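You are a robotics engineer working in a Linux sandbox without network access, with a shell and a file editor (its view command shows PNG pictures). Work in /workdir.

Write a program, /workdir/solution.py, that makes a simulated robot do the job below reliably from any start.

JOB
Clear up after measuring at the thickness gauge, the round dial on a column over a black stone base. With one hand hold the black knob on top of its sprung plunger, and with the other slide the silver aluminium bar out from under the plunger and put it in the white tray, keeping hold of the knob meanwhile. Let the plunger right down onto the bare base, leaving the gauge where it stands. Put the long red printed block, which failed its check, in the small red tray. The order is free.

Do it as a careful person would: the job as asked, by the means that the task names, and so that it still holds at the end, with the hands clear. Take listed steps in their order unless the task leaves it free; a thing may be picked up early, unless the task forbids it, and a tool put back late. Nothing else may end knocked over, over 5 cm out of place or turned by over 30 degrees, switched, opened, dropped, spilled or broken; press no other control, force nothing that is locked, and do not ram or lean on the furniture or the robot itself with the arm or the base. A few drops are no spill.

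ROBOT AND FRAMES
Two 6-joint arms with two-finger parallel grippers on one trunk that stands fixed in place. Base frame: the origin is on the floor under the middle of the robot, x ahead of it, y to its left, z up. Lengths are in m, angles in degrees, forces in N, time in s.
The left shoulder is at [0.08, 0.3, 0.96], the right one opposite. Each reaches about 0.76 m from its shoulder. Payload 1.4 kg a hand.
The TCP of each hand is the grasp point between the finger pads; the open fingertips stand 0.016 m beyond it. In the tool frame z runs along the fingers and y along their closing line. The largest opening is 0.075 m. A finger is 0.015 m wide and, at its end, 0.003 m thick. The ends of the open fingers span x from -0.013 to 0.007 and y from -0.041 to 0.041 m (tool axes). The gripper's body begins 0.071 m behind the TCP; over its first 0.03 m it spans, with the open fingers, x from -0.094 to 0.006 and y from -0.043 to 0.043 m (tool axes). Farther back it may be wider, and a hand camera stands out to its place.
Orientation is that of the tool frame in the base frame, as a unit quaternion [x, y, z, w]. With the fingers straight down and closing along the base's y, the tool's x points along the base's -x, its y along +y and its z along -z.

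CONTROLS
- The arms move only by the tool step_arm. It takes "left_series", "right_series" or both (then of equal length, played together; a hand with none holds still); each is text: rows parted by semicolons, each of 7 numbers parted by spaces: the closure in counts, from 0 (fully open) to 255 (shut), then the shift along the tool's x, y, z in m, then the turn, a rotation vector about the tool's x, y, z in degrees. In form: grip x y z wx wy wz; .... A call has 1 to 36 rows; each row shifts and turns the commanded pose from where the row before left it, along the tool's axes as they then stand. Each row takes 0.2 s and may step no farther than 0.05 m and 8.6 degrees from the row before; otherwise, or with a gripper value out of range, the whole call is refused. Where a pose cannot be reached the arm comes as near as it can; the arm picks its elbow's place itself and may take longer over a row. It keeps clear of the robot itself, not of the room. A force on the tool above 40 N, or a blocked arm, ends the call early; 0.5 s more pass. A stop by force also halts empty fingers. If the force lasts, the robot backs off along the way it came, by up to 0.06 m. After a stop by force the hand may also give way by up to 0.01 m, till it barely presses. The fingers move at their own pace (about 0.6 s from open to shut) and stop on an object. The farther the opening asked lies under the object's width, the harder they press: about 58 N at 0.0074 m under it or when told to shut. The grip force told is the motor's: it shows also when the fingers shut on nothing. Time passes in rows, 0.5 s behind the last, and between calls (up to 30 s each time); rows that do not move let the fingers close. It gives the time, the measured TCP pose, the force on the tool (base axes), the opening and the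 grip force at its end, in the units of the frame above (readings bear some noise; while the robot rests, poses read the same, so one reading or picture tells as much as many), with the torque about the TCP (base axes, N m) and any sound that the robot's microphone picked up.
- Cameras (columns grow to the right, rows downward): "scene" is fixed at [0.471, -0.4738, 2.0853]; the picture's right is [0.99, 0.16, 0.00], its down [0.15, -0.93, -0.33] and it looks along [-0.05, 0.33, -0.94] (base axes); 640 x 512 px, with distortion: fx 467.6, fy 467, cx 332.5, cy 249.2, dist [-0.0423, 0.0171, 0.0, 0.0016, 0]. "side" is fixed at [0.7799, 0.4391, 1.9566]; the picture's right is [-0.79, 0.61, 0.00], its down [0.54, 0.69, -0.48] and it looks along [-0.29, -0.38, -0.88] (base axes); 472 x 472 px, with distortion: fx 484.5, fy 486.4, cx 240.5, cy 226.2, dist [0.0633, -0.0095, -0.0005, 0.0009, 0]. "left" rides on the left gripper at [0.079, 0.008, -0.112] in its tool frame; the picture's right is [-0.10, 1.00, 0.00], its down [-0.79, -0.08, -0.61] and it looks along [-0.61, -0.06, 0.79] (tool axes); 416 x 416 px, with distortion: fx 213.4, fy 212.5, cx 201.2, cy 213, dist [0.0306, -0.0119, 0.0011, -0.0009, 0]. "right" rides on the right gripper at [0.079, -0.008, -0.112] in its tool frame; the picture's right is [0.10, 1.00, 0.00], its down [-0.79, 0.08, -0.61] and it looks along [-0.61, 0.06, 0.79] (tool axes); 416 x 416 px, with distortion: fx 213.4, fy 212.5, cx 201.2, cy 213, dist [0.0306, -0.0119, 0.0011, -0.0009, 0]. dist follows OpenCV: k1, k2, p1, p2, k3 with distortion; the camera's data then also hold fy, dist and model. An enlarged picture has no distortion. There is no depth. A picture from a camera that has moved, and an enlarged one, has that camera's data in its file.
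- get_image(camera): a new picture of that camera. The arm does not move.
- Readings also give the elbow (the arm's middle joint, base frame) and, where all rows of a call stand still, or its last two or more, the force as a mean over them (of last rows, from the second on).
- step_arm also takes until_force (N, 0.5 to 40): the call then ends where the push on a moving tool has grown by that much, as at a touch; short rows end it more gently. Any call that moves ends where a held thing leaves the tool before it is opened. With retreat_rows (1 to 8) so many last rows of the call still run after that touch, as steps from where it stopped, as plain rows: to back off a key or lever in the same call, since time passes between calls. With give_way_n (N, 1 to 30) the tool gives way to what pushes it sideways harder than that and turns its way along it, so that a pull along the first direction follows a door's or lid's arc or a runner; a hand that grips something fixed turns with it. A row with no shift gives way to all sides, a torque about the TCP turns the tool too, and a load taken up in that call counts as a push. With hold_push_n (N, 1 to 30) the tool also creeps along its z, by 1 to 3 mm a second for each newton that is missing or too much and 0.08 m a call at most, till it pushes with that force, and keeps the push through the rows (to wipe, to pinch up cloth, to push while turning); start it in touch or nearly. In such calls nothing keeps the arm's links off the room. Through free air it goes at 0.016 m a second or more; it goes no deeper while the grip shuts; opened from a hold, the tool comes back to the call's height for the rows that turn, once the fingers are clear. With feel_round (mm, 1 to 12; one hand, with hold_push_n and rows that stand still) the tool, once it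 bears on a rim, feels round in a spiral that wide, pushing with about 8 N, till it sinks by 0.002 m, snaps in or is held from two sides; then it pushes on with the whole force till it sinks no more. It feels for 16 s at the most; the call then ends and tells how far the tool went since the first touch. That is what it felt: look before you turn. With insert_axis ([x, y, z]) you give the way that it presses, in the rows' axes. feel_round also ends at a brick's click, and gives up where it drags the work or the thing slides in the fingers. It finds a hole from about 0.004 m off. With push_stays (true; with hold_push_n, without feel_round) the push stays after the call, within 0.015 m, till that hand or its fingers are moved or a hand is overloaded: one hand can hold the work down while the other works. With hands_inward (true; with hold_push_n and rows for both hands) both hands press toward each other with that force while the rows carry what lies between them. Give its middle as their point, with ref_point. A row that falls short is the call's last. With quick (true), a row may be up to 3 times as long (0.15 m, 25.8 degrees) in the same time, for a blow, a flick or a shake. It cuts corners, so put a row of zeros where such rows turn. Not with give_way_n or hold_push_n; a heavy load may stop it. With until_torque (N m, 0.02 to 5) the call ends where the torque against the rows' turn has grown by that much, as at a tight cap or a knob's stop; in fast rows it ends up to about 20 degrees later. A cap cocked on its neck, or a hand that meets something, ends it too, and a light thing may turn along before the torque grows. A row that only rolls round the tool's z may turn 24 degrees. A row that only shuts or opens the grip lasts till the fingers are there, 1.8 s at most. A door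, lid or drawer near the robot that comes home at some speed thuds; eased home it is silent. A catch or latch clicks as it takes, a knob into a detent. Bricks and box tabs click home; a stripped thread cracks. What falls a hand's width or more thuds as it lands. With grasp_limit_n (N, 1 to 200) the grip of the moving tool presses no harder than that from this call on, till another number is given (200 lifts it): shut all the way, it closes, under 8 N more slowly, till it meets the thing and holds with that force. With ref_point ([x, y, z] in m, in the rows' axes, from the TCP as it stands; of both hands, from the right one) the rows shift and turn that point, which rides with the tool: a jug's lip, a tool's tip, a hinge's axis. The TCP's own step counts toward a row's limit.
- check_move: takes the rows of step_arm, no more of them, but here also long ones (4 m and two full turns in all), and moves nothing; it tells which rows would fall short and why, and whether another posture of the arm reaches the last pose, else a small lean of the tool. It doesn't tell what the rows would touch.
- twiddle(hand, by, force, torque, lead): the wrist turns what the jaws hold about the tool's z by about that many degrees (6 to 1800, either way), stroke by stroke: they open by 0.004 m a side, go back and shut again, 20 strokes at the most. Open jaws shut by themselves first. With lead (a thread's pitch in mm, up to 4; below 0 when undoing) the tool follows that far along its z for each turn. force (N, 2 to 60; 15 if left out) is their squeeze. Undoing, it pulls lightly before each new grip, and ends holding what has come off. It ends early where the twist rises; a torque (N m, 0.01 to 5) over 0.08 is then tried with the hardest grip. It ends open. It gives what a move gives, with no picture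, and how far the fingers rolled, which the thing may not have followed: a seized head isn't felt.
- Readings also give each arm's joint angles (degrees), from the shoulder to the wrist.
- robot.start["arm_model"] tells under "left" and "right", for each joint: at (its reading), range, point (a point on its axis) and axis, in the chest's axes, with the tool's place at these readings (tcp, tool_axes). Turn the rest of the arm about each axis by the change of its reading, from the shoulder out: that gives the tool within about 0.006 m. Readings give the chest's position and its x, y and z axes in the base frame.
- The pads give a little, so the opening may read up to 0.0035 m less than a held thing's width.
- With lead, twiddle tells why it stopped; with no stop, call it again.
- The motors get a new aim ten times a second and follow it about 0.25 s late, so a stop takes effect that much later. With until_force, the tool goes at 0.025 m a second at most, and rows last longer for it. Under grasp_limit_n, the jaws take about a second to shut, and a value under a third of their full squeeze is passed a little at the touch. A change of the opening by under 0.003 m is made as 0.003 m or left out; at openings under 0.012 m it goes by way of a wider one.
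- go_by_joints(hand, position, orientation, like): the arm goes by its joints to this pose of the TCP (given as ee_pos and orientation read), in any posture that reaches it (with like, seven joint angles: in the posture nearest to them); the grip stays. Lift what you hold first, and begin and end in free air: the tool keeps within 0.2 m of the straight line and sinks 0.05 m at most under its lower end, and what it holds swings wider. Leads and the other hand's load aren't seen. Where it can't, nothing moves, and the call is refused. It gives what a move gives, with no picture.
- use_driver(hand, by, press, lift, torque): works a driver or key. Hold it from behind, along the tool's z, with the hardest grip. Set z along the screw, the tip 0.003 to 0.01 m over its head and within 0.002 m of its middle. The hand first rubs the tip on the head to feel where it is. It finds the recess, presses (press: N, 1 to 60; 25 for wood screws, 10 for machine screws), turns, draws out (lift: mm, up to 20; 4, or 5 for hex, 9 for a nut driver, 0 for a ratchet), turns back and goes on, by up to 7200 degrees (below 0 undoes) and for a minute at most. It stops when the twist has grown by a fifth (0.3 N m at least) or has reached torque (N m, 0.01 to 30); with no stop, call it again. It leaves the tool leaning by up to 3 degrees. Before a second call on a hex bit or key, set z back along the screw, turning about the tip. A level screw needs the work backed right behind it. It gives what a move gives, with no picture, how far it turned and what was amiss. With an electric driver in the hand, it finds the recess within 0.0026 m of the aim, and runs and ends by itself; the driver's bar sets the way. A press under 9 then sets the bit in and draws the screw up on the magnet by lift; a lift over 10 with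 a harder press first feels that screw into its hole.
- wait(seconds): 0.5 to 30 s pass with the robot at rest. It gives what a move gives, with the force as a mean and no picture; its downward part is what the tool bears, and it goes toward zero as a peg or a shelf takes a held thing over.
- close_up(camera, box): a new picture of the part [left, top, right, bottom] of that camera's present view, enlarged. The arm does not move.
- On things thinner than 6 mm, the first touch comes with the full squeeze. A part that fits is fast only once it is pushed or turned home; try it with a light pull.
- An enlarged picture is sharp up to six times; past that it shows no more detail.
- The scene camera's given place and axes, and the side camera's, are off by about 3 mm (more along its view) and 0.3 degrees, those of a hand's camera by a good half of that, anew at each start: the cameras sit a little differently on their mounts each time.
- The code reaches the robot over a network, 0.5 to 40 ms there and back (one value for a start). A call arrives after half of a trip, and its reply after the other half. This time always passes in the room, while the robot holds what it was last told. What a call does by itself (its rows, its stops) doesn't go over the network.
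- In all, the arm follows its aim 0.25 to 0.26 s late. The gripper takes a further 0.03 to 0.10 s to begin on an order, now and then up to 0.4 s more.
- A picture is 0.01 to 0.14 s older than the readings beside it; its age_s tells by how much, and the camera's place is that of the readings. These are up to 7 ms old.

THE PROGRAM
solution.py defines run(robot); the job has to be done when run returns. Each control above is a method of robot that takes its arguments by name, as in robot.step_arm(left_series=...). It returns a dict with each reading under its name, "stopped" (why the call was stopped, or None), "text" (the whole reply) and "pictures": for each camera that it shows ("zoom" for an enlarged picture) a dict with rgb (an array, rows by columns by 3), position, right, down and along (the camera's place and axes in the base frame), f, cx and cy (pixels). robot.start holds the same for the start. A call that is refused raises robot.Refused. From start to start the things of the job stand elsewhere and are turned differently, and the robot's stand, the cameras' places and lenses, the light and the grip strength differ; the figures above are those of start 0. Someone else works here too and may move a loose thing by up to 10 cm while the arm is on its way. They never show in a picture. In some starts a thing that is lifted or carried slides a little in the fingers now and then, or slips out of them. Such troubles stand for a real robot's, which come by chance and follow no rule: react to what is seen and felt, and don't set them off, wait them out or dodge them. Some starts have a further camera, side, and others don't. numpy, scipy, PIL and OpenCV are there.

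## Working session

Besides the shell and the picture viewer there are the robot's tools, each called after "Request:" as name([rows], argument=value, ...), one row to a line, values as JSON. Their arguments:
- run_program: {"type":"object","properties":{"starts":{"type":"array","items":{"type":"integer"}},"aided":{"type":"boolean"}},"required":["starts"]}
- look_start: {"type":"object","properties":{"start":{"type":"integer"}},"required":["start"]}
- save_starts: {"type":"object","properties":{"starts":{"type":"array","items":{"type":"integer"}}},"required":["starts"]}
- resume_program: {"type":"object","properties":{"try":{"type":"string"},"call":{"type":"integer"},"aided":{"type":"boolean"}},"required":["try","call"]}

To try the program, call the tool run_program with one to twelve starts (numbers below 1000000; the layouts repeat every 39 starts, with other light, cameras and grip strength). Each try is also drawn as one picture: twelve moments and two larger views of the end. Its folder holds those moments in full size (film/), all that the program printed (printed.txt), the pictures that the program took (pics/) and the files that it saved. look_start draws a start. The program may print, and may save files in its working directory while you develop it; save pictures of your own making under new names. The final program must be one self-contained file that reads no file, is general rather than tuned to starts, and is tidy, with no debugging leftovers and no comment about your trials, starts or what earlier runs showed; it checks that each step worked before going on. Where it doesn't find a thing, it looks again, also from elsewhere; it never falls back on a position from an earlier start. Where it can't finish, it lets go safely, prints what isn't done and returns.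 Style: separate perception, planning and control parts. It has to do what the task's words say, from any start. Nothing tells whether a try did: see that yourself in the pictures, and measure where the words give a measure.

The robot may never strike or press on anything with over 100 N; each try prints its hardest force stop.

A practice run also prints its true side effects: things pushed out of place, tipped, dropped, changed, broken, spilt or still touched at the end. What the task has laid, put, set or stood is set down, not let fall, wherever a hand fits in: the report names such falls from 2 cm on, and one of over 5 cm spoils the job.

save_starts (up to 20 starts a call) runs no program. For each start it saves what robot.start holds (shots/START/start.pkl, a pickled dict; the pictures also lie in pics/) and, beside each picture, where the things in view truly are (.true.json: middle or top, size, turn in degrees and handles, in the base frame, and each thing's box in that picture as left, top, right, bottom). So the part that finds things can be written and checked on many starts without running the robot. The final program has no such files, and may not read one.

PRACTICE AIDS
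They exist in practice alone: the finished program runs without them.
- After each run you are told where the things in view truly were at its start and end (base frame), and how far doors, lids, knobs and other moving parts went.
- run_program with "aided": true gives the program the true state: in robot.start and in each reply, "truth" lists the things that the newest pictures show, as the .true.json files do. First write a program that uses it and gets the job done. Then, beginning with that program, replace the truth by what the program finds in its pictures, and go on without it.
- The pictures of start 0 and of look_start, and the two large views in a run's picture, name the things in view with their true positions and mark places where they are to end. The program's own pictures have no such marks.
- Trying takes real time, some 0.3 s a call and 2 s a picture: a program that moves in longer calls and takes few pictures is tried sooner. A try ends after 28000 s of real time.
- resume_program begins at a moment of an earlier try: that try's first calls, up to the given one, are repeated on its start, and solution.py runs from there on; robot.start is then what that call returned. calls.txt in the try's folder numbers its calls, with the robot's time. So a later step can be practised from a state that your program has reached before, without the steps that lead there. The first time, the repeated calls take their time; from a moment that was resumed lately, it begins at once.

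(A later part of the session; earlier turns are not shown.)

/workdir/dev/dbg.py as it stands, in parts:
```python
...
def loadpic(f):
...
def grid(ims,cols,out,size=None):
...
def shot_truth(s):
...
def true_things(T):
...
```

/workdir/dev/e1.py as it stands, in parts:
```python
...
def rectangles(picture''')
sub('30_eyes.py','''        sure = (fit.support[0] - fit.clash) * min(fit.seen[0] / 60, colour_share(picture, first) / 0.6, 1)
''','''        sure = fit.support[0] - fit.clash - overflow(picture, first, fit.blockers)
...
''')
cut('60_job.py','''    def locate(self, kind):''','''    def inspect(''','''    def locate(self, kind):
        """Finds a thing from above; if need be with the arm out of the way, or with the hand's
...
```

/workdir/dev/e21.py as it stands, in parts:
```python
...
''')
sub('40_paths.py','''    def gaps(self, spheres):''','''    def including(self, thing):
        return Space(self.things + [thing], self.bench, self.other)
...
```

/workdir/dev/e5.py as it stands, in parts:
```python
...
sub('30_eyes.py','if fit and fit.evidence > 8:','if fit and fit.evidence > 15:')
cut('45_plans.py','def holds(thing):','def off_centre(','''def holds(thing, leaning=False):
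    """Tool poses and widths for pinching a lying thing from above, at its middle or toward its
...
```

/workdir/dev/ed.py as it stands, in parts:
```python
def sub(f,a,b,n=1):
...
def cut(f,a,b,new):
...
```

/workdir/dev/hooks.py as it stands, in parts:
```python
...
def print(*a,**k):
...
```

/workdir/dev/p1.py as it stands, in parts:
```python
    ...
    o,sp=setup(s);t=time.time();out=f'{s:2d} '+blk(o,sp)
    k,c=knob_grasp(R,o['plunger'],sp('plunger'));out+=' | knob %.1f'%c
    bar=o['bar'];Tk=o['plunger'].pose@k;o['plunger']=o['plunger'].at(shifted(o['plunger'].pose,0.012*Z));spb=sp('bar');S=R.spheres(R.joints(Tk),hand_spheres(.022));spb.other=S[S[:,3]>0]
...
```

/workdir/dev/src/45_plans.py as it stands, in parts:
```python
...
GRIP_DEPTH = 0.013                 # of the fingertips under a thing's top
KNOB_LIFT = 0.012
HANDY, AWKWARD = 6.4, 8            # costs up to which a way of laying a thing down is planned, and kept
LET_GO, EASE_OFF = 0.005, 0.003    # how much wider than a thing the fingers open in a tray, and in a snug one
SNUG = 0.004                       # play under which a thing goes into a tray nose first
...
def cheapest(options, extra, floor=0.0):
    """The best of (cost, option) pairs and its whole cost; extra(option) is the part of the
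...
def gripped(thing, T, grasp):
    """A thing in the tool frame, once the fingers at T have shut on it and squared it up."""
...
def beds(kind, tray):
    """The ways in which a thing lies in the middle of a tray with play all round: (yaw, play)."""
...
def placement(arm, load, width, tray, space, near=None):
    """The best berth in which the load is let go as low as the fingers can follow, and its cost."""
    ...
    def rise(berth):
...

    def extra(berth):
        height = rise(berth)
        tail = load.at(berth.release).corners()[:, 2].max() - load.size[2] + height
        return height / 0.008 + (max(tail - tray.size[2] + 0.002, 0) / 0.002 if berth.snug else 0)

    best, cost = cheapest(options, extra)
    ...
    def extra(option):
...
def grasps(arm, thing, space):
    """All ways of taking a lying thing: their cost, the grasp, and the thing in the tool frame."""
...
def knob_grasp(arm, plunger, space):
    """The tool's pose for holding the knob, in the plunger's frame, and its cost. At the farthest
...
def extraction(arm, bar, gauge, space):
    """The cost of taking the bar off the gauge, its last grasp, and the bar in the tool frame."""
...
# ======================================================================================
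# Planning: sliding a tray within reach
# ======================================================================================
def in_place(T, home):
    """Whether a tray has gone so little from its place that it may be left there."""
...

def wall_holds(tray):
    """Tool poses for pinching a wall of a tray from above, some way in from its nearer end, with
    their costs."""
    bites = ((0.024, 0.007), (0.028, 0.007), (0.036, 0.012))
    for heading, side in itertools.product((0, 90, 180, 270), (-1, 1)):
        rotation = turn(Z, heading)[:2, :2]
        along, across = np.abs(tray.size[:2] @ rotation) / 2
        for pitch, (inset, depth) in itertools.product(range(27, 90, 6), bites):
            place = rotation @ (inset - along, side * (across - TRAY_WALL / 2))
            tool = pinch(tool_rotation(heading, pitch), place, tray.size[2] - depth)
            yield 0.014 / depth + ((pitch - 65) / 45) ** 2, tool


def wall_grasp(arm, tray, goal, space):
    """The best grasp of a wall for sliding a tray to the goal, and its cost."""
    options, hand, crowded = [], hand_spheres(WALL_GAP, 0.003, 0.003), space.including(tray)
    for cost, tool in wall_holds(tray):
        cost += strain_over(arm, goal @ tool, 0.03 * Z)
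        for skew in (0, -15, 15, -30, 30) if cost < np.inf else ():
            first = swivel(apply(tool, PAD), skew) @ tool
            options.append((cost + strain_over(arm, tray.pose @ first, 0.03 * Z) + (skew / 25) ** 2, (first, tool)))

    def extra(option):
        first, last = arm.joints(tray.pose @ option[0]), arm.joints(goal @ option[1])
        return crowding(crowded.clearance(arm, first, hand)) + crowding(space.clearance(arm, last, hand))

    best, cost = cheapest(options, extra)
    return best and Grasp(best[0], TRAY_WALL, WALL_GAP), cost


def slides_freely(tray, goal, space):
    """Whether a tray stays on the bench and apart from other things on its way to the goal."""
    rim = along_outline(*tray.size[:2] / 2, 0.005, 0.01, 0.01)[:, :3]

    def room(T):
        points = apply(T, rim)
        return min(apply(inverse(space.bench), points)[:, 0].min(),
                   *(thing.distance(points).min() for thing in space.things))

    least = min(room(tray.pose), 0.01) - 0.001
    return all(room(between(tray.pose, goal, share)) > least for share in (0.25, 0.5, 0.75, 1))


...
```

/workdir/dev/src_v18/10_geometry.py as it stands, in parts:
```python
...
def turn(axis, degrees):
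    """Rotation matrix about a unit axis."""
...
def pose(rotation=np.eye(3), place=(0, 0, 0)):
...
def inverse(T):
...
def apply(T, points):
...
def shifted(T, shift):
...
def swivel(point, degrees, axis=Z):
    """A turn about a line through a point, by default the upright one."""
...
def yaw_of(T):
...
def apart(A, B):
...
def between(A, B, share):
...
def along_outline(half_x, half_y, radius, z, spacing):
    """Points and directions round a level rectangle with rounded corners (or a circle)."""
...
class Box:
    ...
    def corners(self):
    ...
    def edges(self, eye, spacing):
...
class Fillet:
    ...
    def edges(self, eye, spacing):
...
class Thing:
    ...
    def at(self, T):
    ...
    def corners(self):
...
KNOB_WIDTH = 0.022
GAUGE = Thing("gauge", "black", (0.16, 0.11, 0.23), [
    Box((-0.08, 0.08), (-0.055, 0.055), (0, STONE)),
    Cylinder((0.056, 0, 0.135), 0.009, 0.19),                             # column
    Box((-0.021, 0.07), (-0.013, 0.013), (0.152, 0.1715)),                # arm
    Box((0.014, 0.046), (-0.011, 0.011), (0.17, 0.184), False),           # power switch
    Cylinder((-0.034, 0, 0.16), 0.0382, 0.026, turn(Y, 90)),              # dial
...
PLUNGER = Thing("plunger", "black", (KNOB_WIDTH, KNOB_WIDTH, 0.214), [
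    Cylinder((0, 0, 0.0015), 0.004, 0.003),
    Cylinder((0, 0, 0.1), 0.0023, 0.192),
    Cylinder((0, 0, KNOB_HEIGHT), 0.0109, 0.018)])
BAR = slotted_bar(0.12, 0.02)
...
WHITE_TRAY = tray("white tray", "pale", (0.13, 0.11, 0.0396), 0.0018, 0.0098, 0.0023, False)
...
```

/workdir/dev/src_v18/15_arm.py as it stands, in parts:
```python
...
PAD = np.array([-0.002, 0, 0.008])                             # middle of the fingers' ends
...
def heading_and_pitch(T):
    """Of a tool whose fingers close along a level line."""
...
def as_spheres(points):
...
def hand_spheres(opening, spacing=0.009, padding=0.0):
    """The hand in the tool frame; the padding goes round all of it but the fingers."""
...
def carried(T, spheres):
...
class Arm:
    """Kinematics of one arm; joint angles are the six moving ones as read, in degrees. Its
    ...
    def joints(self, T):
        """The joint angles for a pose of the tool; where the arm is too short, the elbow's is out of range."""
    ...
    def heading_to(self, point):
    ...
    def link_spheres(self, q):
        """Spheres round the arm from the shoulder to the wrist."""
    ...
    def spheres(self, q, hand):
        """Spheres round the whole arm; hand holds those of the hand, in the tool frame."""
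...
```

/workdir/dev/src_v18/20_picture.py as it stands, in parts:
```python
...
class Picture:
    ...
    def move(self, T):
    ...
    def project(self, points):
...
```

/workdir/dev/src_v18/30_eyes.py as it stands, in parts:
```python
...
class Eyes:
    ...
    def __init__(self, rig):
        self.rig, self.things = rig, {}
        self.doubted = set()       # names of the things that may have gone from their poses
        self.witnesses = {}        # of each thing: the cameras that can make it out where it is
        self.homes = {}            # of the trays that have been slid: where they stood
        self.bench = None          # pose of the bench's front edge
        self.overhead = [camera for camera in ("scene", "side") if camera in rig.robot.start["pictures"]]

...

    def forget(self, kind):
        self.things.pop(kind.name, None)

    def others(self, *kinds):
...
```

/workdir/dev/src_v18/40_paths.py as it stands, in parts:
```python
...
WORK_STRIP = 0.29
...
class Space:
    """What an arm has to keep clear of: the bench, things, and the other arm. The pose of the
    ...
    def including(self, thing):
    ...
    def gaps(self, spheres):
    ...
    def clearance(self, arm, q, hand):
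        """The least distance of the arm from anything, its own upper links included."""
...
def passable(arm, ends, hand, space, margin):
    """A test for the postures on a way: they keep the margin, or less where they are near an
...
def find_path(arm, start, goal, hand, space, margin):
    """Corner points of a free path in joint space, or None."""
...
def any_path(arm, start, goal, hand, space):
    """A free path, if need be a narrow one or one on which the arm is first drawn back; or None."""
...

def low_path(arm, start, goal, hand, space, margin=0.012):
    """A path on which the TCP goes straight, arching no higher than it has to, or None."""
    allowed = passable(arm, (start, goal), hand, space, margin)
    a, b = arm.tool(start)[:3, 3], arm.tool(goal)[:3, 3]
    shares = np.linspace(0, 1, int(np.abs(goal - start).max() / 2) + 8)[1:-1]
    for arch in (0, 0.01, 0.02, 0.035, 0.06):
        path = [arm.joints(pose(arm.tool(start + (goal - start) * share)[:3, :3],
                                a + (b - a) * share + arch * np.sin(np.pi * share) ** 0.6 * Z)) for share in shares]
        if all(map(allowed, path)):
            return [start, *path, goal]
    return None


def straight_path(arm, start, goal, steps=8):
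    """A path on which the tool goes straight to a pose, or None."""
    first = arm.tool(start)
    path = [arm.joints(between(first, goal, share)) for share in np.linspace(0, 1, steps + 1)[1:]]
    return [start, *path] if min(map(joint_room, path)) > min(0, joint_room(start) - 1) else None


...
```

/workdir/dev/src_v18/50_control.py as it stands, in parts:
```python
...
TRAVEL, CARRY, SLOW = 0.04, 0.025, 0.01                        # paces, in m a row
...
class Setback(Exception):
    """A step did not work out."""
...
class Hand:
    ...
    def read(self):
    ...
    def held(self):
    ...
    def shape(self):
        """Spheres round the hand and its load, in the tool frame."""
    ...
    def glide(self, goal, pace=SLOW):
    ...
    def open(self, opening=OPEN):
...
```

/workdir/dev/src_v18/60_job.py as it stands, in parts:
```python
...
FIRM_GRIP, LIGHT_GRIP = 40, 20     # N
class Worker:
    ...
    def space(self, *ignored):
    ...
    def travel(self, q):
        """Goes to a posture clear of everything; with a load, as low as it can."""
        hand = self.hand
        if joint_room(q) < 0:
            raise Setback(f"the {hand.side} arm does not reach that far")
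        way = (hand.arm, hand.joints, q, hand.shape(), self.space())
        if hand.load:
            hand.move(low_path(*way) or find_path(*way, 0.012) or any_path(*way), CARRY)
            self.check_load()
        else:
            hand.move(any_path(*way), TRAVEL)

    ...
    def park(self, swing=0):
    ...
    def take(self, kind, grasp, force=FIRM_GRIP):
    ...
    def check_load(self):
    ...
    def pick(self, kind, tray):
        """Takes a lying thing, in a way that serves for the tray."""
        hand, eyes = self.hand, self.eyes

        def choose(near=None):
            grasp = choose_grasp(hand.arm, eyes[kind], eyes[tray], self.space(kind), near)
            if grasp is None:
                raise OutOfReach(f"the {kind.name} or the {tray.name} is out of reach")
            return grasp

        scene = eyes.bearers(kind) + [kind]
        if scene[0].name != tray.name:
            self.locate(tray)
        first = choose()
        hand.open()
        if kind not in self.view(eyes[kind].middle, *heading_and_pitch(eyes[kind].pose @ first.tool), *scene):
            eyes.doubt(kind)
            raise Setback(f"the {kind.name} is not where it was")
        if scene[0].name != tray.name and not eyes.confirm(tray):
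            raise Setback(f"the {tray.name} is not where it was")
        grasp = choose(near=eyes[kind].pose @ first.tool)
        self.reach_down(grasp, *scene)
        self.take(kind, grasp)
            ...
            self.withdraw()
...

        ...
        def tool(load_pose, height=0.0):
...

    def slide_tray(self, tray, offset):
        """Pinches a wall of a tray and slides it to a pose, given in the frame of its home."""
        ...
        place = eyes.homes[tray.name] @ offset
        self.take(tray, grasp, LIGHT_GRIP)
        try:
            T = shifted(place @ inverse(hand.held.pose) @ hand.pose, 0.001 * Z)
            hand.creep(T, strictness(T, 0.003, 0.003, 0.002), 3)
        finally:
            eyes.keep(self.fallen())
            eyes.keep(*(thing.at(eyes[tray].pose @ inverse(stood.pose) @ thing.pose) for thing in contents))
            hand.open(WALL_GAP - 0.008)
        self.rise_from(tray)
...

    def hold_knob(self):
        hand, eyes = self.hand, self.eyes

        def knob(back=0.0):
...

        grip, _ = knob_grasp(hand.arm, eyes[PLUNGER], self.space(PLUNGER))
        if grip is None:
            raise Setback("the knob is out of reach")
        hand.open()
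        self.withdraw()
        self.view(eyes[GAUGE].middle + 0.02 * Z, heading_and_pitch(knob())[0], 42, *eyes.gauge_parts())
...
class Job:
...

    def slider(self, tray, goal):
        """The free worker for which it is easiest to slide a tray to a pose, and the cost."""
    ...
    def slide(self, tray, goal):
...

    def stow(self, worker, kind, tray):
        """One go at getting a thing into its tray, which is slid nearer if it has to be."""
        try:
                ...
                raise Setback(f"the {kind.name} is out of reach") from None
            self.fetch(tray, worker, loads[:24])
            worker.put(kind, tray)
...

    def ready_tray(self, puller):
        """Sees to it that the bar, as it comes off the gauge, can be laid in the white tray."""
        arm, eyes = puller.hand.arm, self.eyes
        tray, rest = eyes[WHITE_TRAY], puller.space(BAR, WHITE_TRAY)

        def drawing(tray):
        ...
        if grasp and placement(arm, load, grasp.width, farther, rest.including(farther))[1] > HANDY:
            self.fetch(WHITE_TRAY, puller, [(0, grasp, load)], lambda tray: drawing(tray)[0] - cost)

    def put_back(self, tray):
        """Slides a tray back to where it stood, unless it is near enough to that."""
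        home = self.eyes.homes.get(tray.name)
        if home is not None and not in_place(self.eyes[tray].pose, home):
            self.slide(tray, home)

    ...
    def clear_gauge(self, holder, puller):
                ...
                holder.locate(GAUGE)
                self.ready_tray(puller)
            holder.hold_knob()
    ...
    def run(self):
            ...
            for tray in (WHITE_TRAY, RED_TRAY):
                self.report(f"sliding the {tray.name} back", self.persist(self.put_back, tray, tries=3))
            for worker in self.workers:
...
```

View /workdir/runs/026_start537/film.png

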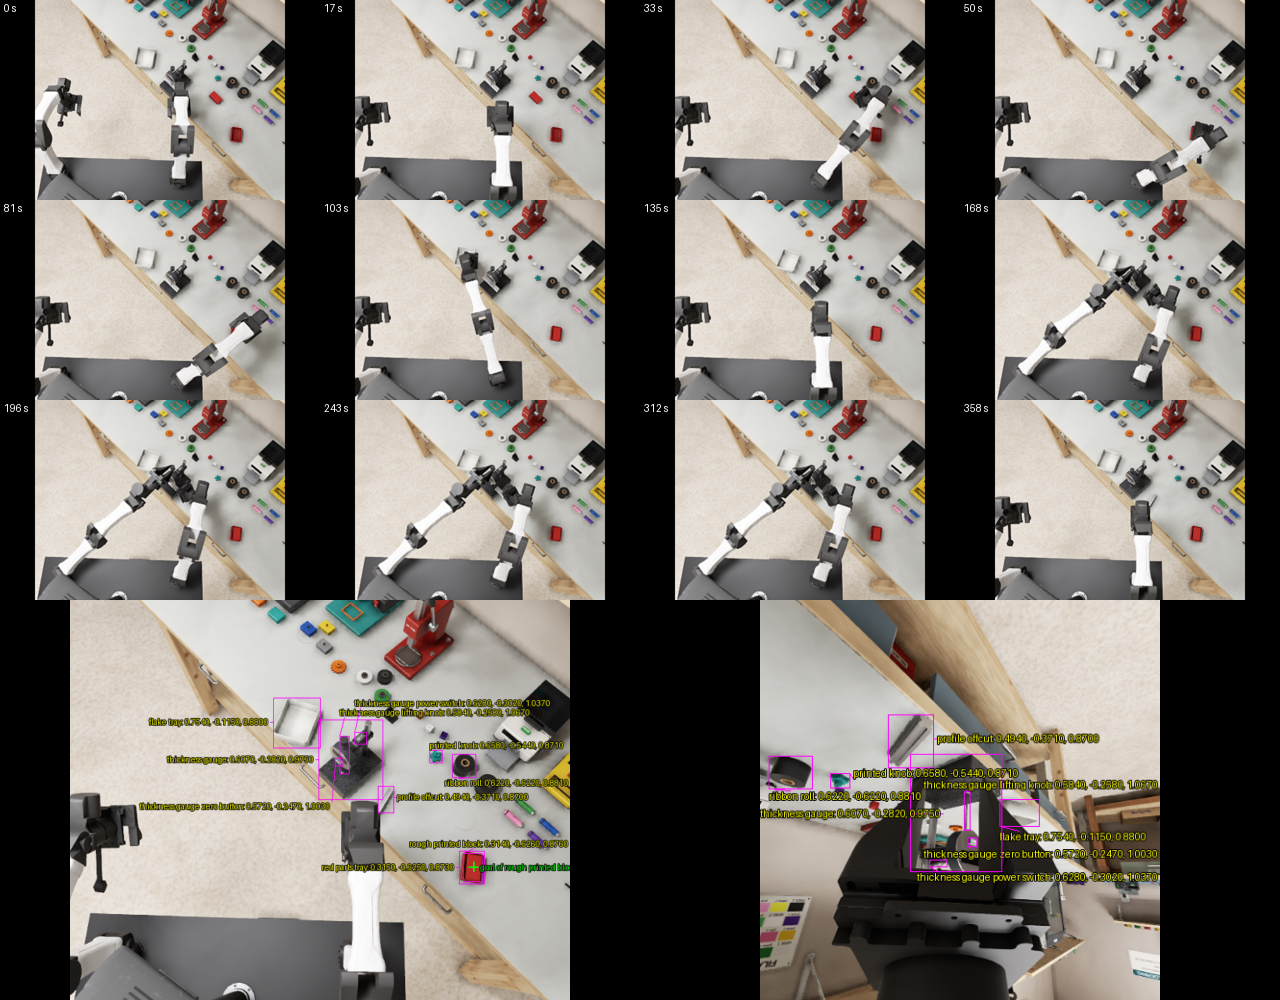

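```bash
cd /workdir/dev; export OMP_NUM_THREADS=1; cat > /tmp/e.py <<'E'
from ed import *
# paths
cut('40_paths.py','def low_path(','def straight_path(','''def low_path(arm, start, goal, hand, space, arches, margin=0.012):
    """A path on which the TCP goes straight, bent by the first of the arches that frees it; or None."""
    allowed = passable(arm, (start, goal), hand, space, margin)
    a, b = arm.tool(start)[:3, 3], arm.tool(goal)[:3, 3]
    shares = np.linspace(0, 1, int(np.abs(goal - start).max() / 2) + 8)[1:-1]
    for arch in arches:
        path = [arm.joints(pose(arm.tool(start + (goal - start) * share)[:3, :3],
                                a + (b - a) * share + arch * np.sin(np.pi * share) ** 0.6)) for share in shares]
        if all(map(allowed, path)):
            return [start, *path, goal]
    return None


def load_path(arm, start, goal, hand, space):
    """A path for a load that rises no higher than it has to, or None."""
    way = (arm, start, goal, hand, space)
    return low_path(*way, np.outer((0, 0.01, 0.02, 0.035, 0.06), Z)) or find_path(*way, 0.012) or any_path(*way)


def level_path(arm, start, goal, hand, space):
    """A path that keeps its height and goes round what is in the way, or None."""
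    inward = -turn(Z, arm.heading_to(arm.tool((start + goal) / 2)[:3, 3]))[:, 0]
    return low_path(arm, start, goal, hand, space, np.outer(np.arange(0, 0.31, 0.025), inward), 0.016)


''')
sub('60_job.py','''            hand.move(low_path(*way) or find_path(*way, 0.012) or any_path(*way), CARRY)
''','''            hand.move(level_path(*way) if len(hand.load.walls) else load_path(*way), CARRY)
''')
# plans
sub('45_plans.py','''    def extra(berth):
        height = rise(berth)
''','''    def extra(berth):
        if space.gaps(arm.link_spheres(arm.joints(tray.pose @ berth.release @ to_tool))[3:]).min() < 0.005:
            return np.inf
        height = rise(berth)
''')
sub('45_plans.py','# Planning: sliding a tray within reach','# Planning: bringing a tray within reach')
sub('45_plans.py','"""The best grasp of a wall for sliding a tray to the goal, and its cost."""','"""The best grasp of a wall for moving a tray to the goal, and its cost."""')
cut('45_plans.py','def slides_freely(',None,'''def tray_room(tray, space):
    """How far a tray is from the bench's front edge and from other things."""
    points = apply(tray.pose, along_outline(*tray.size[:2] / 2, 0.005, 0.01, 0.01)[:, :3])
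    return min(apply(inverse(space.bench), points)[:, 0].min(), *(thing.distance(points).min() for thing in space.things))


def slides_freely(tray, goal, space):
    """Whether a tray stays on the bench and apart from other things on its way to the goal."""
    least = min(tray_room(tray, space), 0.01) - 0.001
    return all(tray_room(tray.at(between(tray.pose, goal, share)), space) > least for share in np.linspace(0, 1, 9))


def near_places(arm, tray, home, space):
    """Poses near its home to which a tray can be slid toward an arm, with their costs."""
    for distance, bearing, spin in itertools.product((0.02, 0.035, 0.08, 0.11, 0.14), (0, -25, 25), range(-44, 45, 11)):
        way = -turn(Z, arm.heading_to(home[:3, 3]) + bearing)[:, 0]
        T = shifted(swivel(home[:3, 3], spin) @ home, distance * way)
        if slides_freely(tray, T, space):
            yield 3 * distance + abs(spin) / 200 + 3 * (not in_place(T, home)), T


def far_places(arm, tray, home, space):
    """Free poses on the bench, all round an arm, to which a tray can be carried, with their costs."""
    inward = -turn(Z, arm.heading_to(home[:3, 3]))[:, 0]
    for swing, distance in itertools.product(range(-60, 61, 5), np.arange(0.1, 0.31, 0.04)):
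        moved = tray.at(swivel(arm.root, swing) @ shifted(home, distance * inward))
        if tray_room(moved, space) > 0.03 and apply(inverse(space.bench), moved.corners())[:, 0].max() < WORK_STRIP - 0.02:
            yield 3 * apart(moved.pose, home)[0], moved.pose


def serving(places, arm, tray, home, loads, space):
    """Adds to the cost of each place for a tray that of laying one of the loads, as grasps() gives
    them, in it there. A tray that its load fills has to stay in place: it could not be moved back."""
    snug = beds(loads[0][2], tray)[0][1] < SNUG
    for cost, T in places(arm, tray, home, space):
        if in_place(T, home) or not snug:
            there = space.including(tray.at(T))
            laying = [(taking, placement(arm, load, grasp.width, tray.at(T), there)[1]) for taking, grasp, load in loads]
            yield cost + min((sum(pair) for pair in laying if pair[1] < HANDY), default=np.inf), T
''')
sub('45_plans.py','''KNOB_LIFT = 0.012
''','''KNOB_LIFT, TRAY_LIFT = 0.012, 0.022
''')
# skills
cut('60_job.py','    def slide_tray(','        hand, eyes = self.hand, self.eyes\n\n        def goal','''    def move_tray(self, tray, offset):
        """Pinches a wall of a tray and slides it to a pose, given in the frame of its home; round
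        what is in the way, it is carried."""
''')
sub('60_job.py','''        self.take(tray, grasp, LIGHT_GRIP)
        try:
            T = shifted(place @ inverse(hand.held.pose) @ hand.pose, 0.001 * Z)
''','''        self.take(tray, grasp, LIGHT_GRIP)
        try:
            eyes.forget(*contents)
            T = shifted(place @ inverse(hand.held.pose) @ hand.pose, 0.001 * Z)
            if apart(stood.pose, place)[0] > stood.size[0] and not slides_freely(stood, place, self.space()):
                hand.glide(shifted(hand.pose, TRAY_LIFT * Z))
                self.travel(hand.arm.joints(shifted(T, TRAY_LIFT * Z)))
''')
sub('30_eyes.py','''    def forget(self, kind):
        self.things.pop(kind.name, None)
''','''    def forget(self, *kinds):
        for kind in kinds:
            self.things.pop(kind.name, None)
''')
sub('60_job.py','''    def hold_knob(self):
''','''    def choose_grip(self):
        grip, _ = knob_grasp(self.hand.arm, self.eyes[PLUNGER], self.space(PLUNGER))
        if grip is None:
            raise Setback("the knob is out of reach")
        return grip

    def spheres_at_knob(self):
        arm = self.hand.arm
        return arm.spheres(arm.joints(self.eyes[PLUNGER].pose @ self.choose_grip()), hand_spheres(KNOB_WIDTH))

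    def hold_knob(self):
''')
sub('60_job.py','''        grip, _ = knob_grasp(hand.arm, eyes[PLUNGER], self.space(PLUNGER))
        if grip is None:
            raise Setback("the knob is out of reach")
        hand.open()
''','''        grip = self.choose_grip()
        hand.open()
''')
cut('60_job.py','    def slider(','    def stow(','''    def mover(self, tray, goal):
        """The free worker for which it is easiest to move a tray to a pose, and the cost."""
        free = [worker for worker in self.workers if worker.knob is None]
        return cheapest([(0, worker) for worker in free],
                        lambda worker: wall_grasp(worker.hand.arm, self.eyes[tray], goal, worker.space(tray))[1])

    def bring(self, tray, goal):
        worker, _ = self.mover(tray, goal)
        if worker is None:
            raise Setback(f"the {tray.name} is out of reach")
        worker.move_tray(tray, inverse(self.eyes.homes.get(tray.name, self.eyes[tray].pose)) @ goal)
        worker.park()

    def fetch(self, tray, arm, loads, space, hindrance=lambda tray: 0):
        """Has a tray brought to where an arm can lay one of the loads in it."""
        home = self.eyes.homes.get(tray.name, self.eyes[tray].pose)
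        for places in (near_places, far_places):
            options = serving(places, arm, self.eyes[tray], home, loads, space)
            goal, _ = cheapest(options, lambda T: hindrance(tray.at(T)) + self.mover(tray, T)[1] / 4, 1.5)
            if goal is not None:
                return self.bring(tray, goal)
        raise Setback(f"the {tray.name} cannot be brought within reach")

''')
sub('60_job.py','which is slid nearer if it has to be','which is brought nearer if it has to be')
sub('60_job.py','self.fetch(tray, worker, loads[:24])','self.fetch(tray, worker.hand.arm, loads[:24], worker.space(tray))')
sub('60_job.py','''    def ready_tray(self, puller):
        """Sees to it that the bar, as it comes off the gauge, can be laid in the white tray."""
        arm, eyes = puller.hand.arm, self.eyes
        tray, rest = eyes[WHITE_TRAY], puller.space(BAR, WHITE_TRAY)
''','''    def ready_tray(self, holder, puller):
        """Sees to it that the bar, as it comes off the gauge, can be laid in the white tray, past
        the arm that holds the knob."""
        arm, eyes = puller.hand.arm, self.eyes
        tray, rest = eyes[WHITE_TRAY], Space(eyes.others(BAR, WHITE_TRAY), eyes.bench, holder.spheres_at_knob())
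''')
sub('60_job.py','self.fetch(WHITE_TRAY, puller, [(0, grasp, load)], lambda','self.fetch(WHITE_TRAY, arm, [(0, grasp, load)], rest, lambda')
sub('60_job.py','self.ready_tray(puller)','self.ready_tray(holder, puller)')
sub('60_job.py','"""Slides a tray back to where it stood','"""Brings a tray back to where it stood')
sub('60_job.py','self.slide(tray, home)','self.bring(tray, home)')
sub('60_job.py','f"sliding the {tray.name} back"','f"putting the {tray.name} back"')
sub('30_eyes.py','of the trays that have been slid:','of the trays that have been moved:')
E
PYTHONPATH=.:$PYTHONPATH python /tmp/e.py; ./mk.sh; cat > /tmp/far.py <<'E'
from dbg import *
import sys
L,R=Arm('left'),Arm('right')
for s in map(int,sys.argv[1:]):
    o=true_things(shot_truth(s));g=o['gauge'];bench=g.pose@pose(place=-GAUGE.size[0]/2*X);o.pop('block')
    H,P=(L,R) if s in(10,30) else (R,L)
    sp=lambda *ig,other=None:Space([t for n,t in o.items() if n not in ig],bench,other)
    grip,c=knob_grasp(H,o['plunger'],sp('plunger'))
    if grip is None: print(s,'no knob');continue
    hs=H.spheres(H.joints(o['plunger'].pose@grip),hand_spheres(KNOB_WIDTH));rest=sp('bar','white tray',other=hs);tray=o['white tray']
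    dr=lambda t:extraction(P,o['bar'],g,rest.including(t))
    c0,gr,load=dr(tray)
    if gr is None: print(s,'no extraction');continue
    far=tray.at(shifted(tray.pose,0.012*turn(Z,P.heading_to(tray.middle))[:,0]))
    b,c1=placement(P,load,gr.width,far,rest.including(far))
    gap=b and rest.gaps(P.link_spheres(P.joints(far.pose@b.release@inverse(load.pose)))[3:]).min()
    print(s,'knob %.1f'%c,heading_and_pitch(o['plunger'].pose@grip).round(),'extr %.1f place %.1f'%(c0,c1),'linkgap',gap and round(gap,3))
    if c1>HANDY:
        for places in(near_places,far_places):
            t=time.time();opts=list(serving(places,P,tray,tray.pose,[(0,gr,load)],rest))
            goal,c=cheapest(opts,lambda T:dr(tray.at(T))[0]-c0+min(wall_grasp(A,tray,T,sp('white tray'))[1] for A in(L,R))/4,1.5)
            print('   ',places.__name__,len(opts),sum(c<np.inf for c,_ in opts),'%.1f'%c,None if goal is None else (goal[:2,3].round(3),apply(inverse(bench),goal[:3,3]).round(3)),'%.0fs'%(time.time()-t))
            if goal is not None:
                if places is far_places:
                    w,cw=wall_grasp(P,tray,goal,sp('white tray'));T=tray.pose@w.tool;ld=gripped(tray,T,w);T2=goal@inverse(ld.pose)
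                    sh=np.vstack([hand_spheres(0.002),as_spheres(ld.edges(Z,0.008)[0])])
                    p=level_path(P,P.joints(shifted(T,TRAY_LIFT*Z)),P.joints(shifted(T2,TRAY_LIFT*Z)),sh,sp('white tray'))
                    print('   wall',cw,heading_and_pitch(T).round(),apply(w.tool,PAD),p and np.array([np.r_[P.tool(q)[:3,3],np.degrees(np.arccos(min(1,(P.tool(q)@ld.pose)[2,2]))),q] for q in p[::4]]).round(2))
                break
E
PYTHONPATH=.:$PYTHONPATH python /tmp/far.py $(seq 0 38)
```

```text
2700 ../solution.py
0 knob 0.1 [33. 15.] extr 1.6 place 0.9 linkgap 0.167
1 knob 0.2 [34. 15.] extr 1.9 place 1.0 linkgap 0.165
2 knob 0.1 [33. 15.] extr 1.5 place 0.9 linkgap 0.091
3 knob 0.1 [33. 15.] extr 1.6 place 0.9 linkgap 0.164
4 knob 0.1 [-2. 15.] extr 11.3 place inf linkgap None
    near_places 120 37 5.9 (array([ 0.585, -0.071]), array([0.085, 0.249, 0.   ])) 42s
5 knob 0.2 [41. 15.] extr 1.8 place 0.9 linkgap 0.101
6 knob 0.2 [41. 15.] extr 1.8 place 0.9 linkgap 0.051
7 knob 0.1 [-9. 15.] extr 13.1 place inf linkgap None
    near_places 128 44 5.9 (array([ 0.55 , -0.127]), array([0.1  , 0.243, 0.   ])) 49s
8 knob 0.1 [37. 15.] extr 1.6 place 0.9 linkgap 0.137
9 knob 0.1 [37. 15.] extr 1.3 place 1.0 linkgap 0.086
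10 no knob
11 knob 0.1 [37. 15.] extr 1.3 place 1.0 linkgap 0.072
12 knob 0.1 [37. 15.] extr 1.3 place 1.0 linkgap 0.161
13 no extraction
14 knob 0.1 [33. 15.] extr 1.6 place 0.9 linkgap 0.168
15 knob 0.2 [41. 15.] extr 1.8 place 0.9 linkgap 0.168
16 knob 0.2 [38. 15.] extr 4.1 place 1.0 linkgap 0.17
17 no extraction
18 knob 0.1 [37. 15.] extr 1.3 place 3.0 linkgap 0.14
19 knob 0.1 [33. 15.] extr 1.6 place 0.9 linkgap 0.165
20 knob 0.1 [37. 15.] extr 1.4 place 1.0 linkgap 0.162
21 knob 0.1 [37. 15.] extr 1.3 place 1.0 linkgap 0.162
22 knob 0.2 [34. 15.] extr 1.8 place 1.1 linkgap 0.159
23 knob 0.2 [34. 15.] extr 1.8 place 1.8 linkgap 0.164
24 knob 0.2 [34. 15.] extr 2.2 place 1.0 linkgap 0.081
25 knob 0.1 [37. 15.] extr 1.6 place 0.9 linkgap 0.165
26 knob 0.1 [33. 15.] extr 1.6 place 0.9 linkgap 0.169
27 knob 0.2 [34. 15.] extr 2.2 place 0.9 linkgap 0.163
28 knob 0.1 [33. 15.] extr 1.6 place 0.9 linkgap 0.165
29 knob 0.2 [41. 15.] extr 1.5 place 1.0 linkgap 0.11
30 knob 5.8 [-47. -21.] extr 1.6 place inf linkgap None
    near_places 25 0 inf None 2s
    far_places 11 11 3.3 (array([ 0.56 , -0.471]), array([ 0.179, -0.167,  0.   ])) 11s
   wall 4.124490619399891 [-7. 27.] [0.037  0.0539 0.0434] None
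31 knob 0.1 [37. 15.] extr 1.6 place 0.9 linkgap 0.165
32 knob 0.1 [-2. 15.] extr 11.3 place 2.0 linkgap 0.179
33 knob 0.1 [37. 15.] extr 1.3 place 1.0 linkgap 0.144
34 knob 0.1 [33. 15.] extr 1.2 place 1.0 linkgap 0.163
35 knob 0.2 [38. 15.] extr 4.1 place 0.9 linkgap 0.169
36 knob 0.2 [38. 15.] extr 3.2 place 1.4 linkgap 0.16
37 knob 0.1 [37. 15.] extr 1.5 place 1.0 linkgap 0.162
38 knob 0.1 [30. 15.] extr 1.6 place 1.1 linkgap 0.16
```

```bash
cd /workdir/dev; export OMP_NUM_THREADS=1; cat > /tmp/far2.py <<'E'
from dbg import *
L,P=Arm('left'),Arm('right')
o=true_things(shot_truth(30));g=o['gauge'];bench=g.pose@pose(place=-GAUGE.size[0]/2*X);o.pop('block')
sp=lambda *ig,other=None:Space([t for n,t in o.items() if n not in ig],bench,other);tray=o['white tray'];S=sp('white tray')
print(apply(inverse(bench),tray.middle),yaw_of(inverse(bench)@tray.pose))
for c,goal in far_places(P,tray,tray.pose,S):
    w,cw=wall_grasp(P,tray,goal,S)
    print(apply(inverse(bench),goal[:3,3]).round(3),'%.0f'%yaw_of(goal),'%.1f'%cw,w and (heading_and_pitch(tray.pose@w.tool).round(),apply(w.tool,PAD)))
    if w is None: continue
    T=tray.pose@w.tool;ld=gripped(tray,T,w);T2=goal@inverse(ld.pose)
    sh=np.vstack([hand_spheres(0.002),as_spheres(ld.edges(Z,0.008)[0])])
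    start,end=P.joints(shifted(T,TRAY_LIFT*Z)),P.joints(shifted(T2,TRAY_LIFT*Z))
    inward=-turn(Z,P.heading_to(P.tool((start+end)/2)[:3,3]))[:,0]
    a,b=P.tool(start)[:3,3],P.tool(end)[:3,3];shares=np.linspace(0,1,21)
    print('   ',start.round(),end.round(),level_path(P,start,end,sh,S) is not None)
    for arch in (0.15,0.2,0.25):
        path=[P.joints(pose(P.tool(start+(end-start)*s)[:3,:3],a+(b-a)*s+arch*inward*np.sin(np.pi*s)**0.6)) for s in shares]
        if c<1.35: print('   ',arch,np.array([1e3*S.clearance(P,q,sh) for q in path]).round(),'%.0f'%min(map(joint_room,path)))
E
PYTHONPATH=.:$PYTHONPATH python /tmp/far2.py
```

```text
[0.0666 0.2553 0.0198] -142.00000000000003
[ 0.184 -0.306  0.   ] 123 3.9 (array([-7., 27.]), array([0.037 , 0.0539, 0.0434]))
    [ 18.  61.  45.  14. 112.  12.] [-31.   4. 135. -19. 113.  13.] False
[ 0.144 -0.314  0.   ] 123 3.4 (array([-7., 27.]), array([0.029 , 0.0539, 0.0384]))
    [ 18.  65.  39.  15. 112.  12.] [-31.  -2. 143. -21. 113.  13.] False
[ 0.174 -0.264  0.   ] 128 3.7 (array([-7., 27.]), array([0.037 , 0.0539, 0.0434]))
    [ 18.  61.  45.  14. 112.  12.] [-26.   4. 135. -19. 113.  13.] False
[ 0.135 -0.276  0.   ] 128 3.4 (array([-7., 27.]), array([0.029 , 0.0539, 0.0384]))
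    [ 18.  65.  39.  15. 112.  12.] [-26.  -2. 143. -21. 113.  13.] False
[ 0.197 -0.21   0.   ] 133 5.7 (array([ 8., 33.]), array([0.041 , 0.0539, 0.0437]))
    [14. 62. 38. 22. 95.  4.] [-22.  12. 120.  -6. 111.  15.] False
[ 0.16  -0.224  0.   ] 133 3.5 (array([-7., 27.]), array([0.029 , 0.0539, 0.0384]))
    [ 18.  65.  39.  15. 112.  12.] [-21.   6. 134. -21. 113.  12.] False
[ 0.123 -0.238  0.   ] 133 3.4 (array([-7., 27.]), array([0.029 , 0.0539, 0.0384]))
    [ 18.  65.  39.  15. 112.  12.] [-21.  -2. 143. -21. 113.  13.] False
[ 0.179 -0.167  0.   ] 138 4.1 (array([-7., 27.]), array([0.037 , 0.0539, 0.0434]))
    [ 18.  61.  45.  14. 112.  12.] [-16.  12. 126. -18. 113.  13.] False
    0.15 [ 22.  22.  14.   4. -13. -16. -18. -18. -18. -18. -18. -18. -18. -13.   3.  19.  22.  22.  22.  22.  22.] 30
    0.2 [ 22.  22.  22.   2. -16. -18. -18. -18. -18. -18. -18. -17.  -2.  16.  22.  22.  22.  22.  22.  22.  22.] 22
    0.25 [ 22.  22.  19.  -3. -16. -18. -13.  -4.   7.  16.  19.  21.  22.  22.  22.  22.  22.  22.  22.  22.  22.] 15
[ 0.143 -0.185  0.   ] 138 3.4 (array([-7., 27.]), array([0.029 , 0.0539, 0.0384]))
    [ 18.  65.  39.  15. 112.  12.] [-16.   6. 134. -21. 113.  12.] False
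    0.15 [ 22.  22.  12.   6. -13. -16. -18. -18. -18. -18. -18. -18. -17.  -4.  15.  22.  22.  22.  22.  22.  22.] 24
    0.2 [ 22.  22.  22.   1. -14. -18. -18. -18. -14. -10.  -4.  -2.   8.  22.  22.  22.  22.  22.  22.  22.  22.] 18
    0.25 [ 22.  22.  20.  -2. -16. -10.  -1.   9.  24.  26.  25.  24.  22.  22.  22.  22.  22.  22.  22.  22.  22.] 12
[ 0.107 -0.203  0.   ] 138 3.4 (array([-7., 27.]), array([0.029 , 0.0539, 0.0384]))
    [ 18.  65.  39.  15. 112.  12.] [-16.  -2. 143. -21. 113.  13.] False
[ 0.123 -0.148  0.   ] 143 3.4 (array([-7., 27.]), array([0.029 , 0.0539, 0.0384]))
    [ 18.  65.  39.  15. 112.  12.] [-11.   6. 134. -21. 113.  12.] False
    0.15 [ 22.  22.  11.   6.  -9. -16. -18. -18. -18. -18. -18. -18. -18. -17.  -9.   5.  18.  22.  22.  22.  22.] 24
    0.2 [ 22.  22.  22.   1. -15. -18. -18. -18. -16.  -8.  -4.  -2.   1.   7.  21.  22.  22.  22.  22.  22.  22.] 19
    0.25 [ 22.  22.  18.  -2. -16. -11.  -1.   8.  22.  27.  26.  25.  23.  22.  22.  22.  22.  22.  22.  22.  22.] 12
```

```bash
cd /workdir/dev; export OMP_NUM_THREADS=1; cp src_v18/40_paths.py src/40_paths.py; cat > /tmp/e.py <<'E'
from ed import *
sub('40_paths.py','''def straight_path(''','''def level_path(arm, start, goal, hand, space):
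    """A path on which the tool keeps its slant: in toward the shoulder, round and out again; or None."""
    allowed = passable(arm, (start, goal), hand, space, 0.02)
    away = arm.mirror * np.sign(start[0] - goal[0])

    def leg(q, reach, swing):
        T = arm.tool(q)
        out = (T[:3, 3] - arm.root) * (1, 1, 0)
        inward = (min(reach / np.linalg.norm(out), 1) - 1) * out
        return straight_path(arm, q, swivel(arm.root, swing) @ shifted(T, inward + 0.05 * Z), 20)

    for reach, swing in itertools.product((0.42, 0.38, 0.34), (0, 8, 16, 24)):
        first, last = leg(start, reach, away * swing), leg(goal, reach, -away * swing)
        if first and last:
            path = [*first, *np.linspace(first[-1], last[-1], 30), *last[::-1]]
            if all(map(allowed, path)):
                return path
    return None


def straight_path(''')
sub('60_job.py','''            hand.move(level_path(*way) if len(hand.load.walls) else load_path(*way), CARRY)
''','''            hand.move(low_path(*way) or find_path(*way, 0.012) or any_path(*way), CARRY)
''')
sub('60_job.py','''                hand.glide(shifted(hand.pose, TRAY_LIFT * Z))
                self.travel(hand.arm.joints(shifted(T, TRAY_LIFT * Z)))
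''','''                self.lift_tray_to(T)
''')
sub('60_job.py','''    def move_tray(self''','''    def lift_tray_to(self, T):
        """Carries the tray, level, to over a pose of the tool."""
        hand, arm = self.hand, self.hand.arm
        ends = [arm.joints(shifted(end, TRAY_LIFT * Z)) for end in (hand.pose, T)]
        path = level_path(arm, *ends, hand.shape(), self.space())
        hand.move(path and [hand.joints, *path], CARRY)
        self.check_load()

    def move_tray(self''')
E
PYTHONPATH=.:$PYTHONPATH python /tmp/e.py; ./mk.sh; python - <<'E'
s=open('/tmp/far2.py').read();i=s.index("    inward=")
s=s[:i]+'''    p=level_path(P,start,end,sh,S);p2=level_path(P,end,start,sh,S)
    print('   ',p2 is not None,p and (p[20].round(),p[-21].round(),P.tool(p[20])[:3,3].round(3),'tilt %.1f'%max(np.degrees(np.arccos(min(1,(P.tool(q)@ld.pose)[2,2]))) for q in p)))
'''
open('/tmp/far2.py','w').write(s)
E
PYTHONPATH=.:$PYTHONPATH python /tmp/far2.py; ls ../shots/30/pics
```

```text
2715 ../solution.py
[0.0666 0.2553 0.0198] -142.00000000000003
[ 0.184 -0.306  0.   ] 123 3.9 (array([-7., 27.]), array([0.037 , 0.0539, 0.0434]))
    False None
[ 0.144 -0.314  0.   ] 123 3.4 (array([-7., 27.]), array([0.029 , 0.0539, 0.0384]))
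    True (array([ 33., -22., 144.,  -1., 118.,  16.]), array([-37., -23., 145.,  -2., 115.,  14.]), array([ 0.377, -0.177,  0.972]), 'tilt 0.0')
[ 0.174 -0.264  0.   ] 128 3.7 (array([-7., 27.]), array([0.037 , 0.0539, 0.0434]))
    False None
[ 0.135 -0.276  0.   ] 128 3.4 (array([-7., 27.]), array([0.029 , 0.0539, 0.0384]))
    True (array([ 33., -22., 144.,  -1., 118.,  16.]), array([-32., -23., 145.,  -2., 115.,  14.]), array([ 0.377, -0.177,  0.972]), 'tilt 0.0')
[ 0.197 -0.21   0.   ] 133 5.7 (array([ 8., 33.]), array([0.041 , 0.0539, 0.0437]))
    False None
[ 0.16  -0.224  0.   ] 133 3.5 (array([-7., 27.]), array([0.029 , 0.0539, 0.0384]))
    True (array([ 33., -22., 144.,  -1., 118.,  16.]), array([-26., -23., 145.,  -2., 116.,  14.]), array([ 0.377, -0.177,  0.972]), 'tilt 0.0')
[ 0.123 -0.238  0.   ] 133 3.4 (array([-7., 27.]), array([0.029 , 0.0539, 0.0384]))
    True (array([ 33., -22., 144.,  -1., 118.,  16.]), array([-27., -23., 145.,  -2., 115.,  14.]), array([ 0.377, -0.177,  0.972]), 'tilt 0.0')
[ 0.179 -0.167  0.   ] 138 4.1 (array([-7., 27.]), array([0.037 , 0.0539, 0.0434]))
    False None
[ 0.143 -0.185  0.   ] 138 3.4 (array([-7., 27.]), array([0.029 , 0.0539, 0.0384]))
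    True (array([ 33., -22., 144.,  -1., 118.,  16.]), array([-21., -23., 145.,  -2., 116.,  14.]), array([ 0.377, -0.177,  0.972]), 'tilt 0.0')
[ 0.107 -0.203  0.   ] 138 3.4 (array([-7., 27.]), array([0.029 , 0.0539, 0.0384]))
    True (array([ 33., -22., 144.,  -1., 118.,  16.]), array([-22., -23., 145.,  -2., 115.,  14.]), array([ 0.377, -0.177,  0.972]), 'tilt 0.0')
[ 0.123 -0.148  0.   ] 143 3.4 (array([-7., 27.]), array([0.029 , 0.0539, 0.0384]))
    True (array([ 33., -22., 144.,  -1., 118.,  16.]), array([-16., -23., 145.,  -2., 116.,  14.]), array([ 0.377, -0.177,  0.972]), 'tilt 0.0')
000_left.json
000_left.png
000_left.true.json
000_right.json
000_right.png
000_right.true.json
000_scene.json
000_scene.png
000_scene.true.json
000_side.json
000_side.png
000_side.true.json
```

```bash
cd /workdir/dev; cat > /tmp/v.py <<'E'
from dbg import *
ims=[]
for c in('scene','side'):
    p=loadpic(f'/workdir/shots/30/pics/000_{c}.png');im=cv2.resize(p.rgb[:,:,::-1].copy(),None,fx=1.3,fy=1.3)
    for z,col in((0.9,(0,255,0)),):
        for x in(0.1,0.15,0.2):
            for y in np.arange(-0.4,0.41,0.05):
                u,v=p.project(np.array([x,y,z]))*1.3;cv2.circle(im,(int(u),int(v)),2,col,-1)
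    ims.append(im)
grid(ims,2,'/workdir/view/a.png')
E
PYTHONPATH=.:$PYTHONPATH python /tmp/v.py
```

```text
(no output)
```

View /workdir/view/a.png

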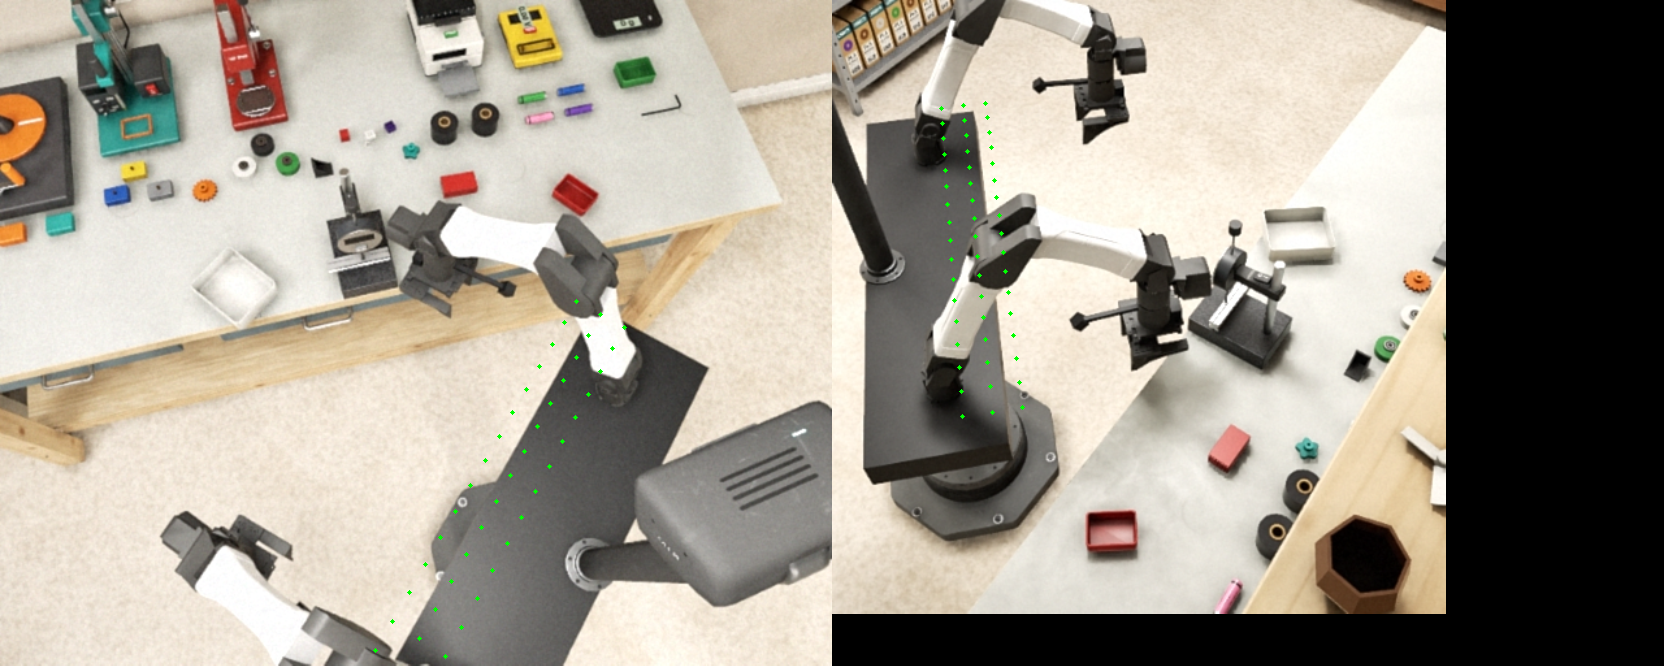

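```bash
cd /workdir/dev; export OMP_NUM_THREADS=1; cat > /tmp/e.py <<'E'
from ed import *
sub('40_paths.py','(0.42, 0.38, 0.34), (0, 8, 16, 24)','(0.42, 0.38, 0.34, 0.3), (0, 8, 16, 24)')
s=open('src/45_plans.py').read()
i,j=s.index('def tray_room('),s.index('def near_places(')
blk=s[i:j];s=s[:i]+s[j:]
blk+='''def needs_lifting(tray, goal, space):
    return apart(tray.pose, goal)[0] > tray.size[0] and not slides_freely(tray, goal, space)


'''
s=s.replace('def wall_holds(tray):',blk+'def wall_holds(tray, firm):');open('src/45_plans.py','w').write(s)
sub('45_plans.py','''    their costs."""
    bites = ((0.024, 0.007), (0.028, 0.007), (0.036, 0.012))
''','''    their costs. A firm hold is a deep one."""
    bites = [(0.036, 0.012)] + ([] if firm else [(0.024, 0.007), (0.028, 0.007)])
''')
sub('45_plans.py','in wall_holds(tray):','in wall_holds(tray, needs_lifting(tray, goal, space)):')
sub('60_job.py','if apart(stood.pose, place)[0] > stood.size[0] and not slides_freely(stood, place, self.space()):','if needs_lifting(stood, place, self.space()):')
E
PYTHONPATH=.:$PYTHONPATH python /tmp/e.py; ./mk.sh; sed -n '/def lift_tray_to/,/---- the knob/p' src/60_job.py
```

```text
2719 ../solution.py
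    def lift_tray_to(self, T):
        """Carries the tray, level, to over a pose of the tool."""
        hand, arm = self.hand, self.hand.arm
        ends = [arm.joints(shifted(end, TRAY_LIFT * Z)) for end in (hand.pose, T)]
        path = level_path(arm, *ends, hand.shape(), self.space())
        hand.move(path and [hand.joints, *path], CARRY)
        self.check_load()

    def move_tray(self, tray, offset):
        """Pinches a wall of a tray and slides it to a pose, given in the frame of its home; round
        what is in the way, it is carried."""
        hand, eyes = self.hand, self.eyes

        def goal():
            return eyes.homes.get(tray.name, eyes[tray].pose) @ offset

        def choose():
            grasp, _ = wall_grasp(hand.arm, eyes[tray], goal(), self.space(tray))
            if grasp is None:
                raise Setback(f"the {tray.name} is out of reach")
            return grasp

        heading, pitch = heading_and_pitch(eyes[tray].pose @ choose().tool)
        hand.open()
        self.withdraw()
        self.view(eyes[tray].middle, heading, pitch, tray)
        grasp = choose()
        self.reach_down(grasp, tray)
        stood = eyes[tray]
        contents = [thing for thing in eyes.others(tray) if is_over(thing, stood)]
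        eyes.homes.setdefault(tray.name, stood.pose)
        place = eyes.homes[tray.name] @ offset
        self.take(tray, grasp, LIGHT_GRIP)
        try:
            eyes.forget(*contents)
            T = shifted(place @ inverse(hand.held.pose) @ hand.pose, 0.001 * Z)
            if needs_lifting(stood, place, self.space()):
                self.lift_tray_to(T)
            hand.creep(T, strictness(T, 0.003, 0.003, 0.002), 3)
        finally:
            eyes.keep(self.fallen())
            eyes.keep(*(thing.at(eyes[tray].pose @ inverse(stood.pose) @ thing.pose) for thing in contents))
            hand.open(WALL_GAP - 0.008)
        self.rise_from(tray)
        self.look(tray, spread=0.004)
        if max(np.divide(apart(eyes[tray].pose, place), (0.015, 10))) > 1:
            raise Setback(f"the {tray.name} has not come along")

    # ---- the knob
```

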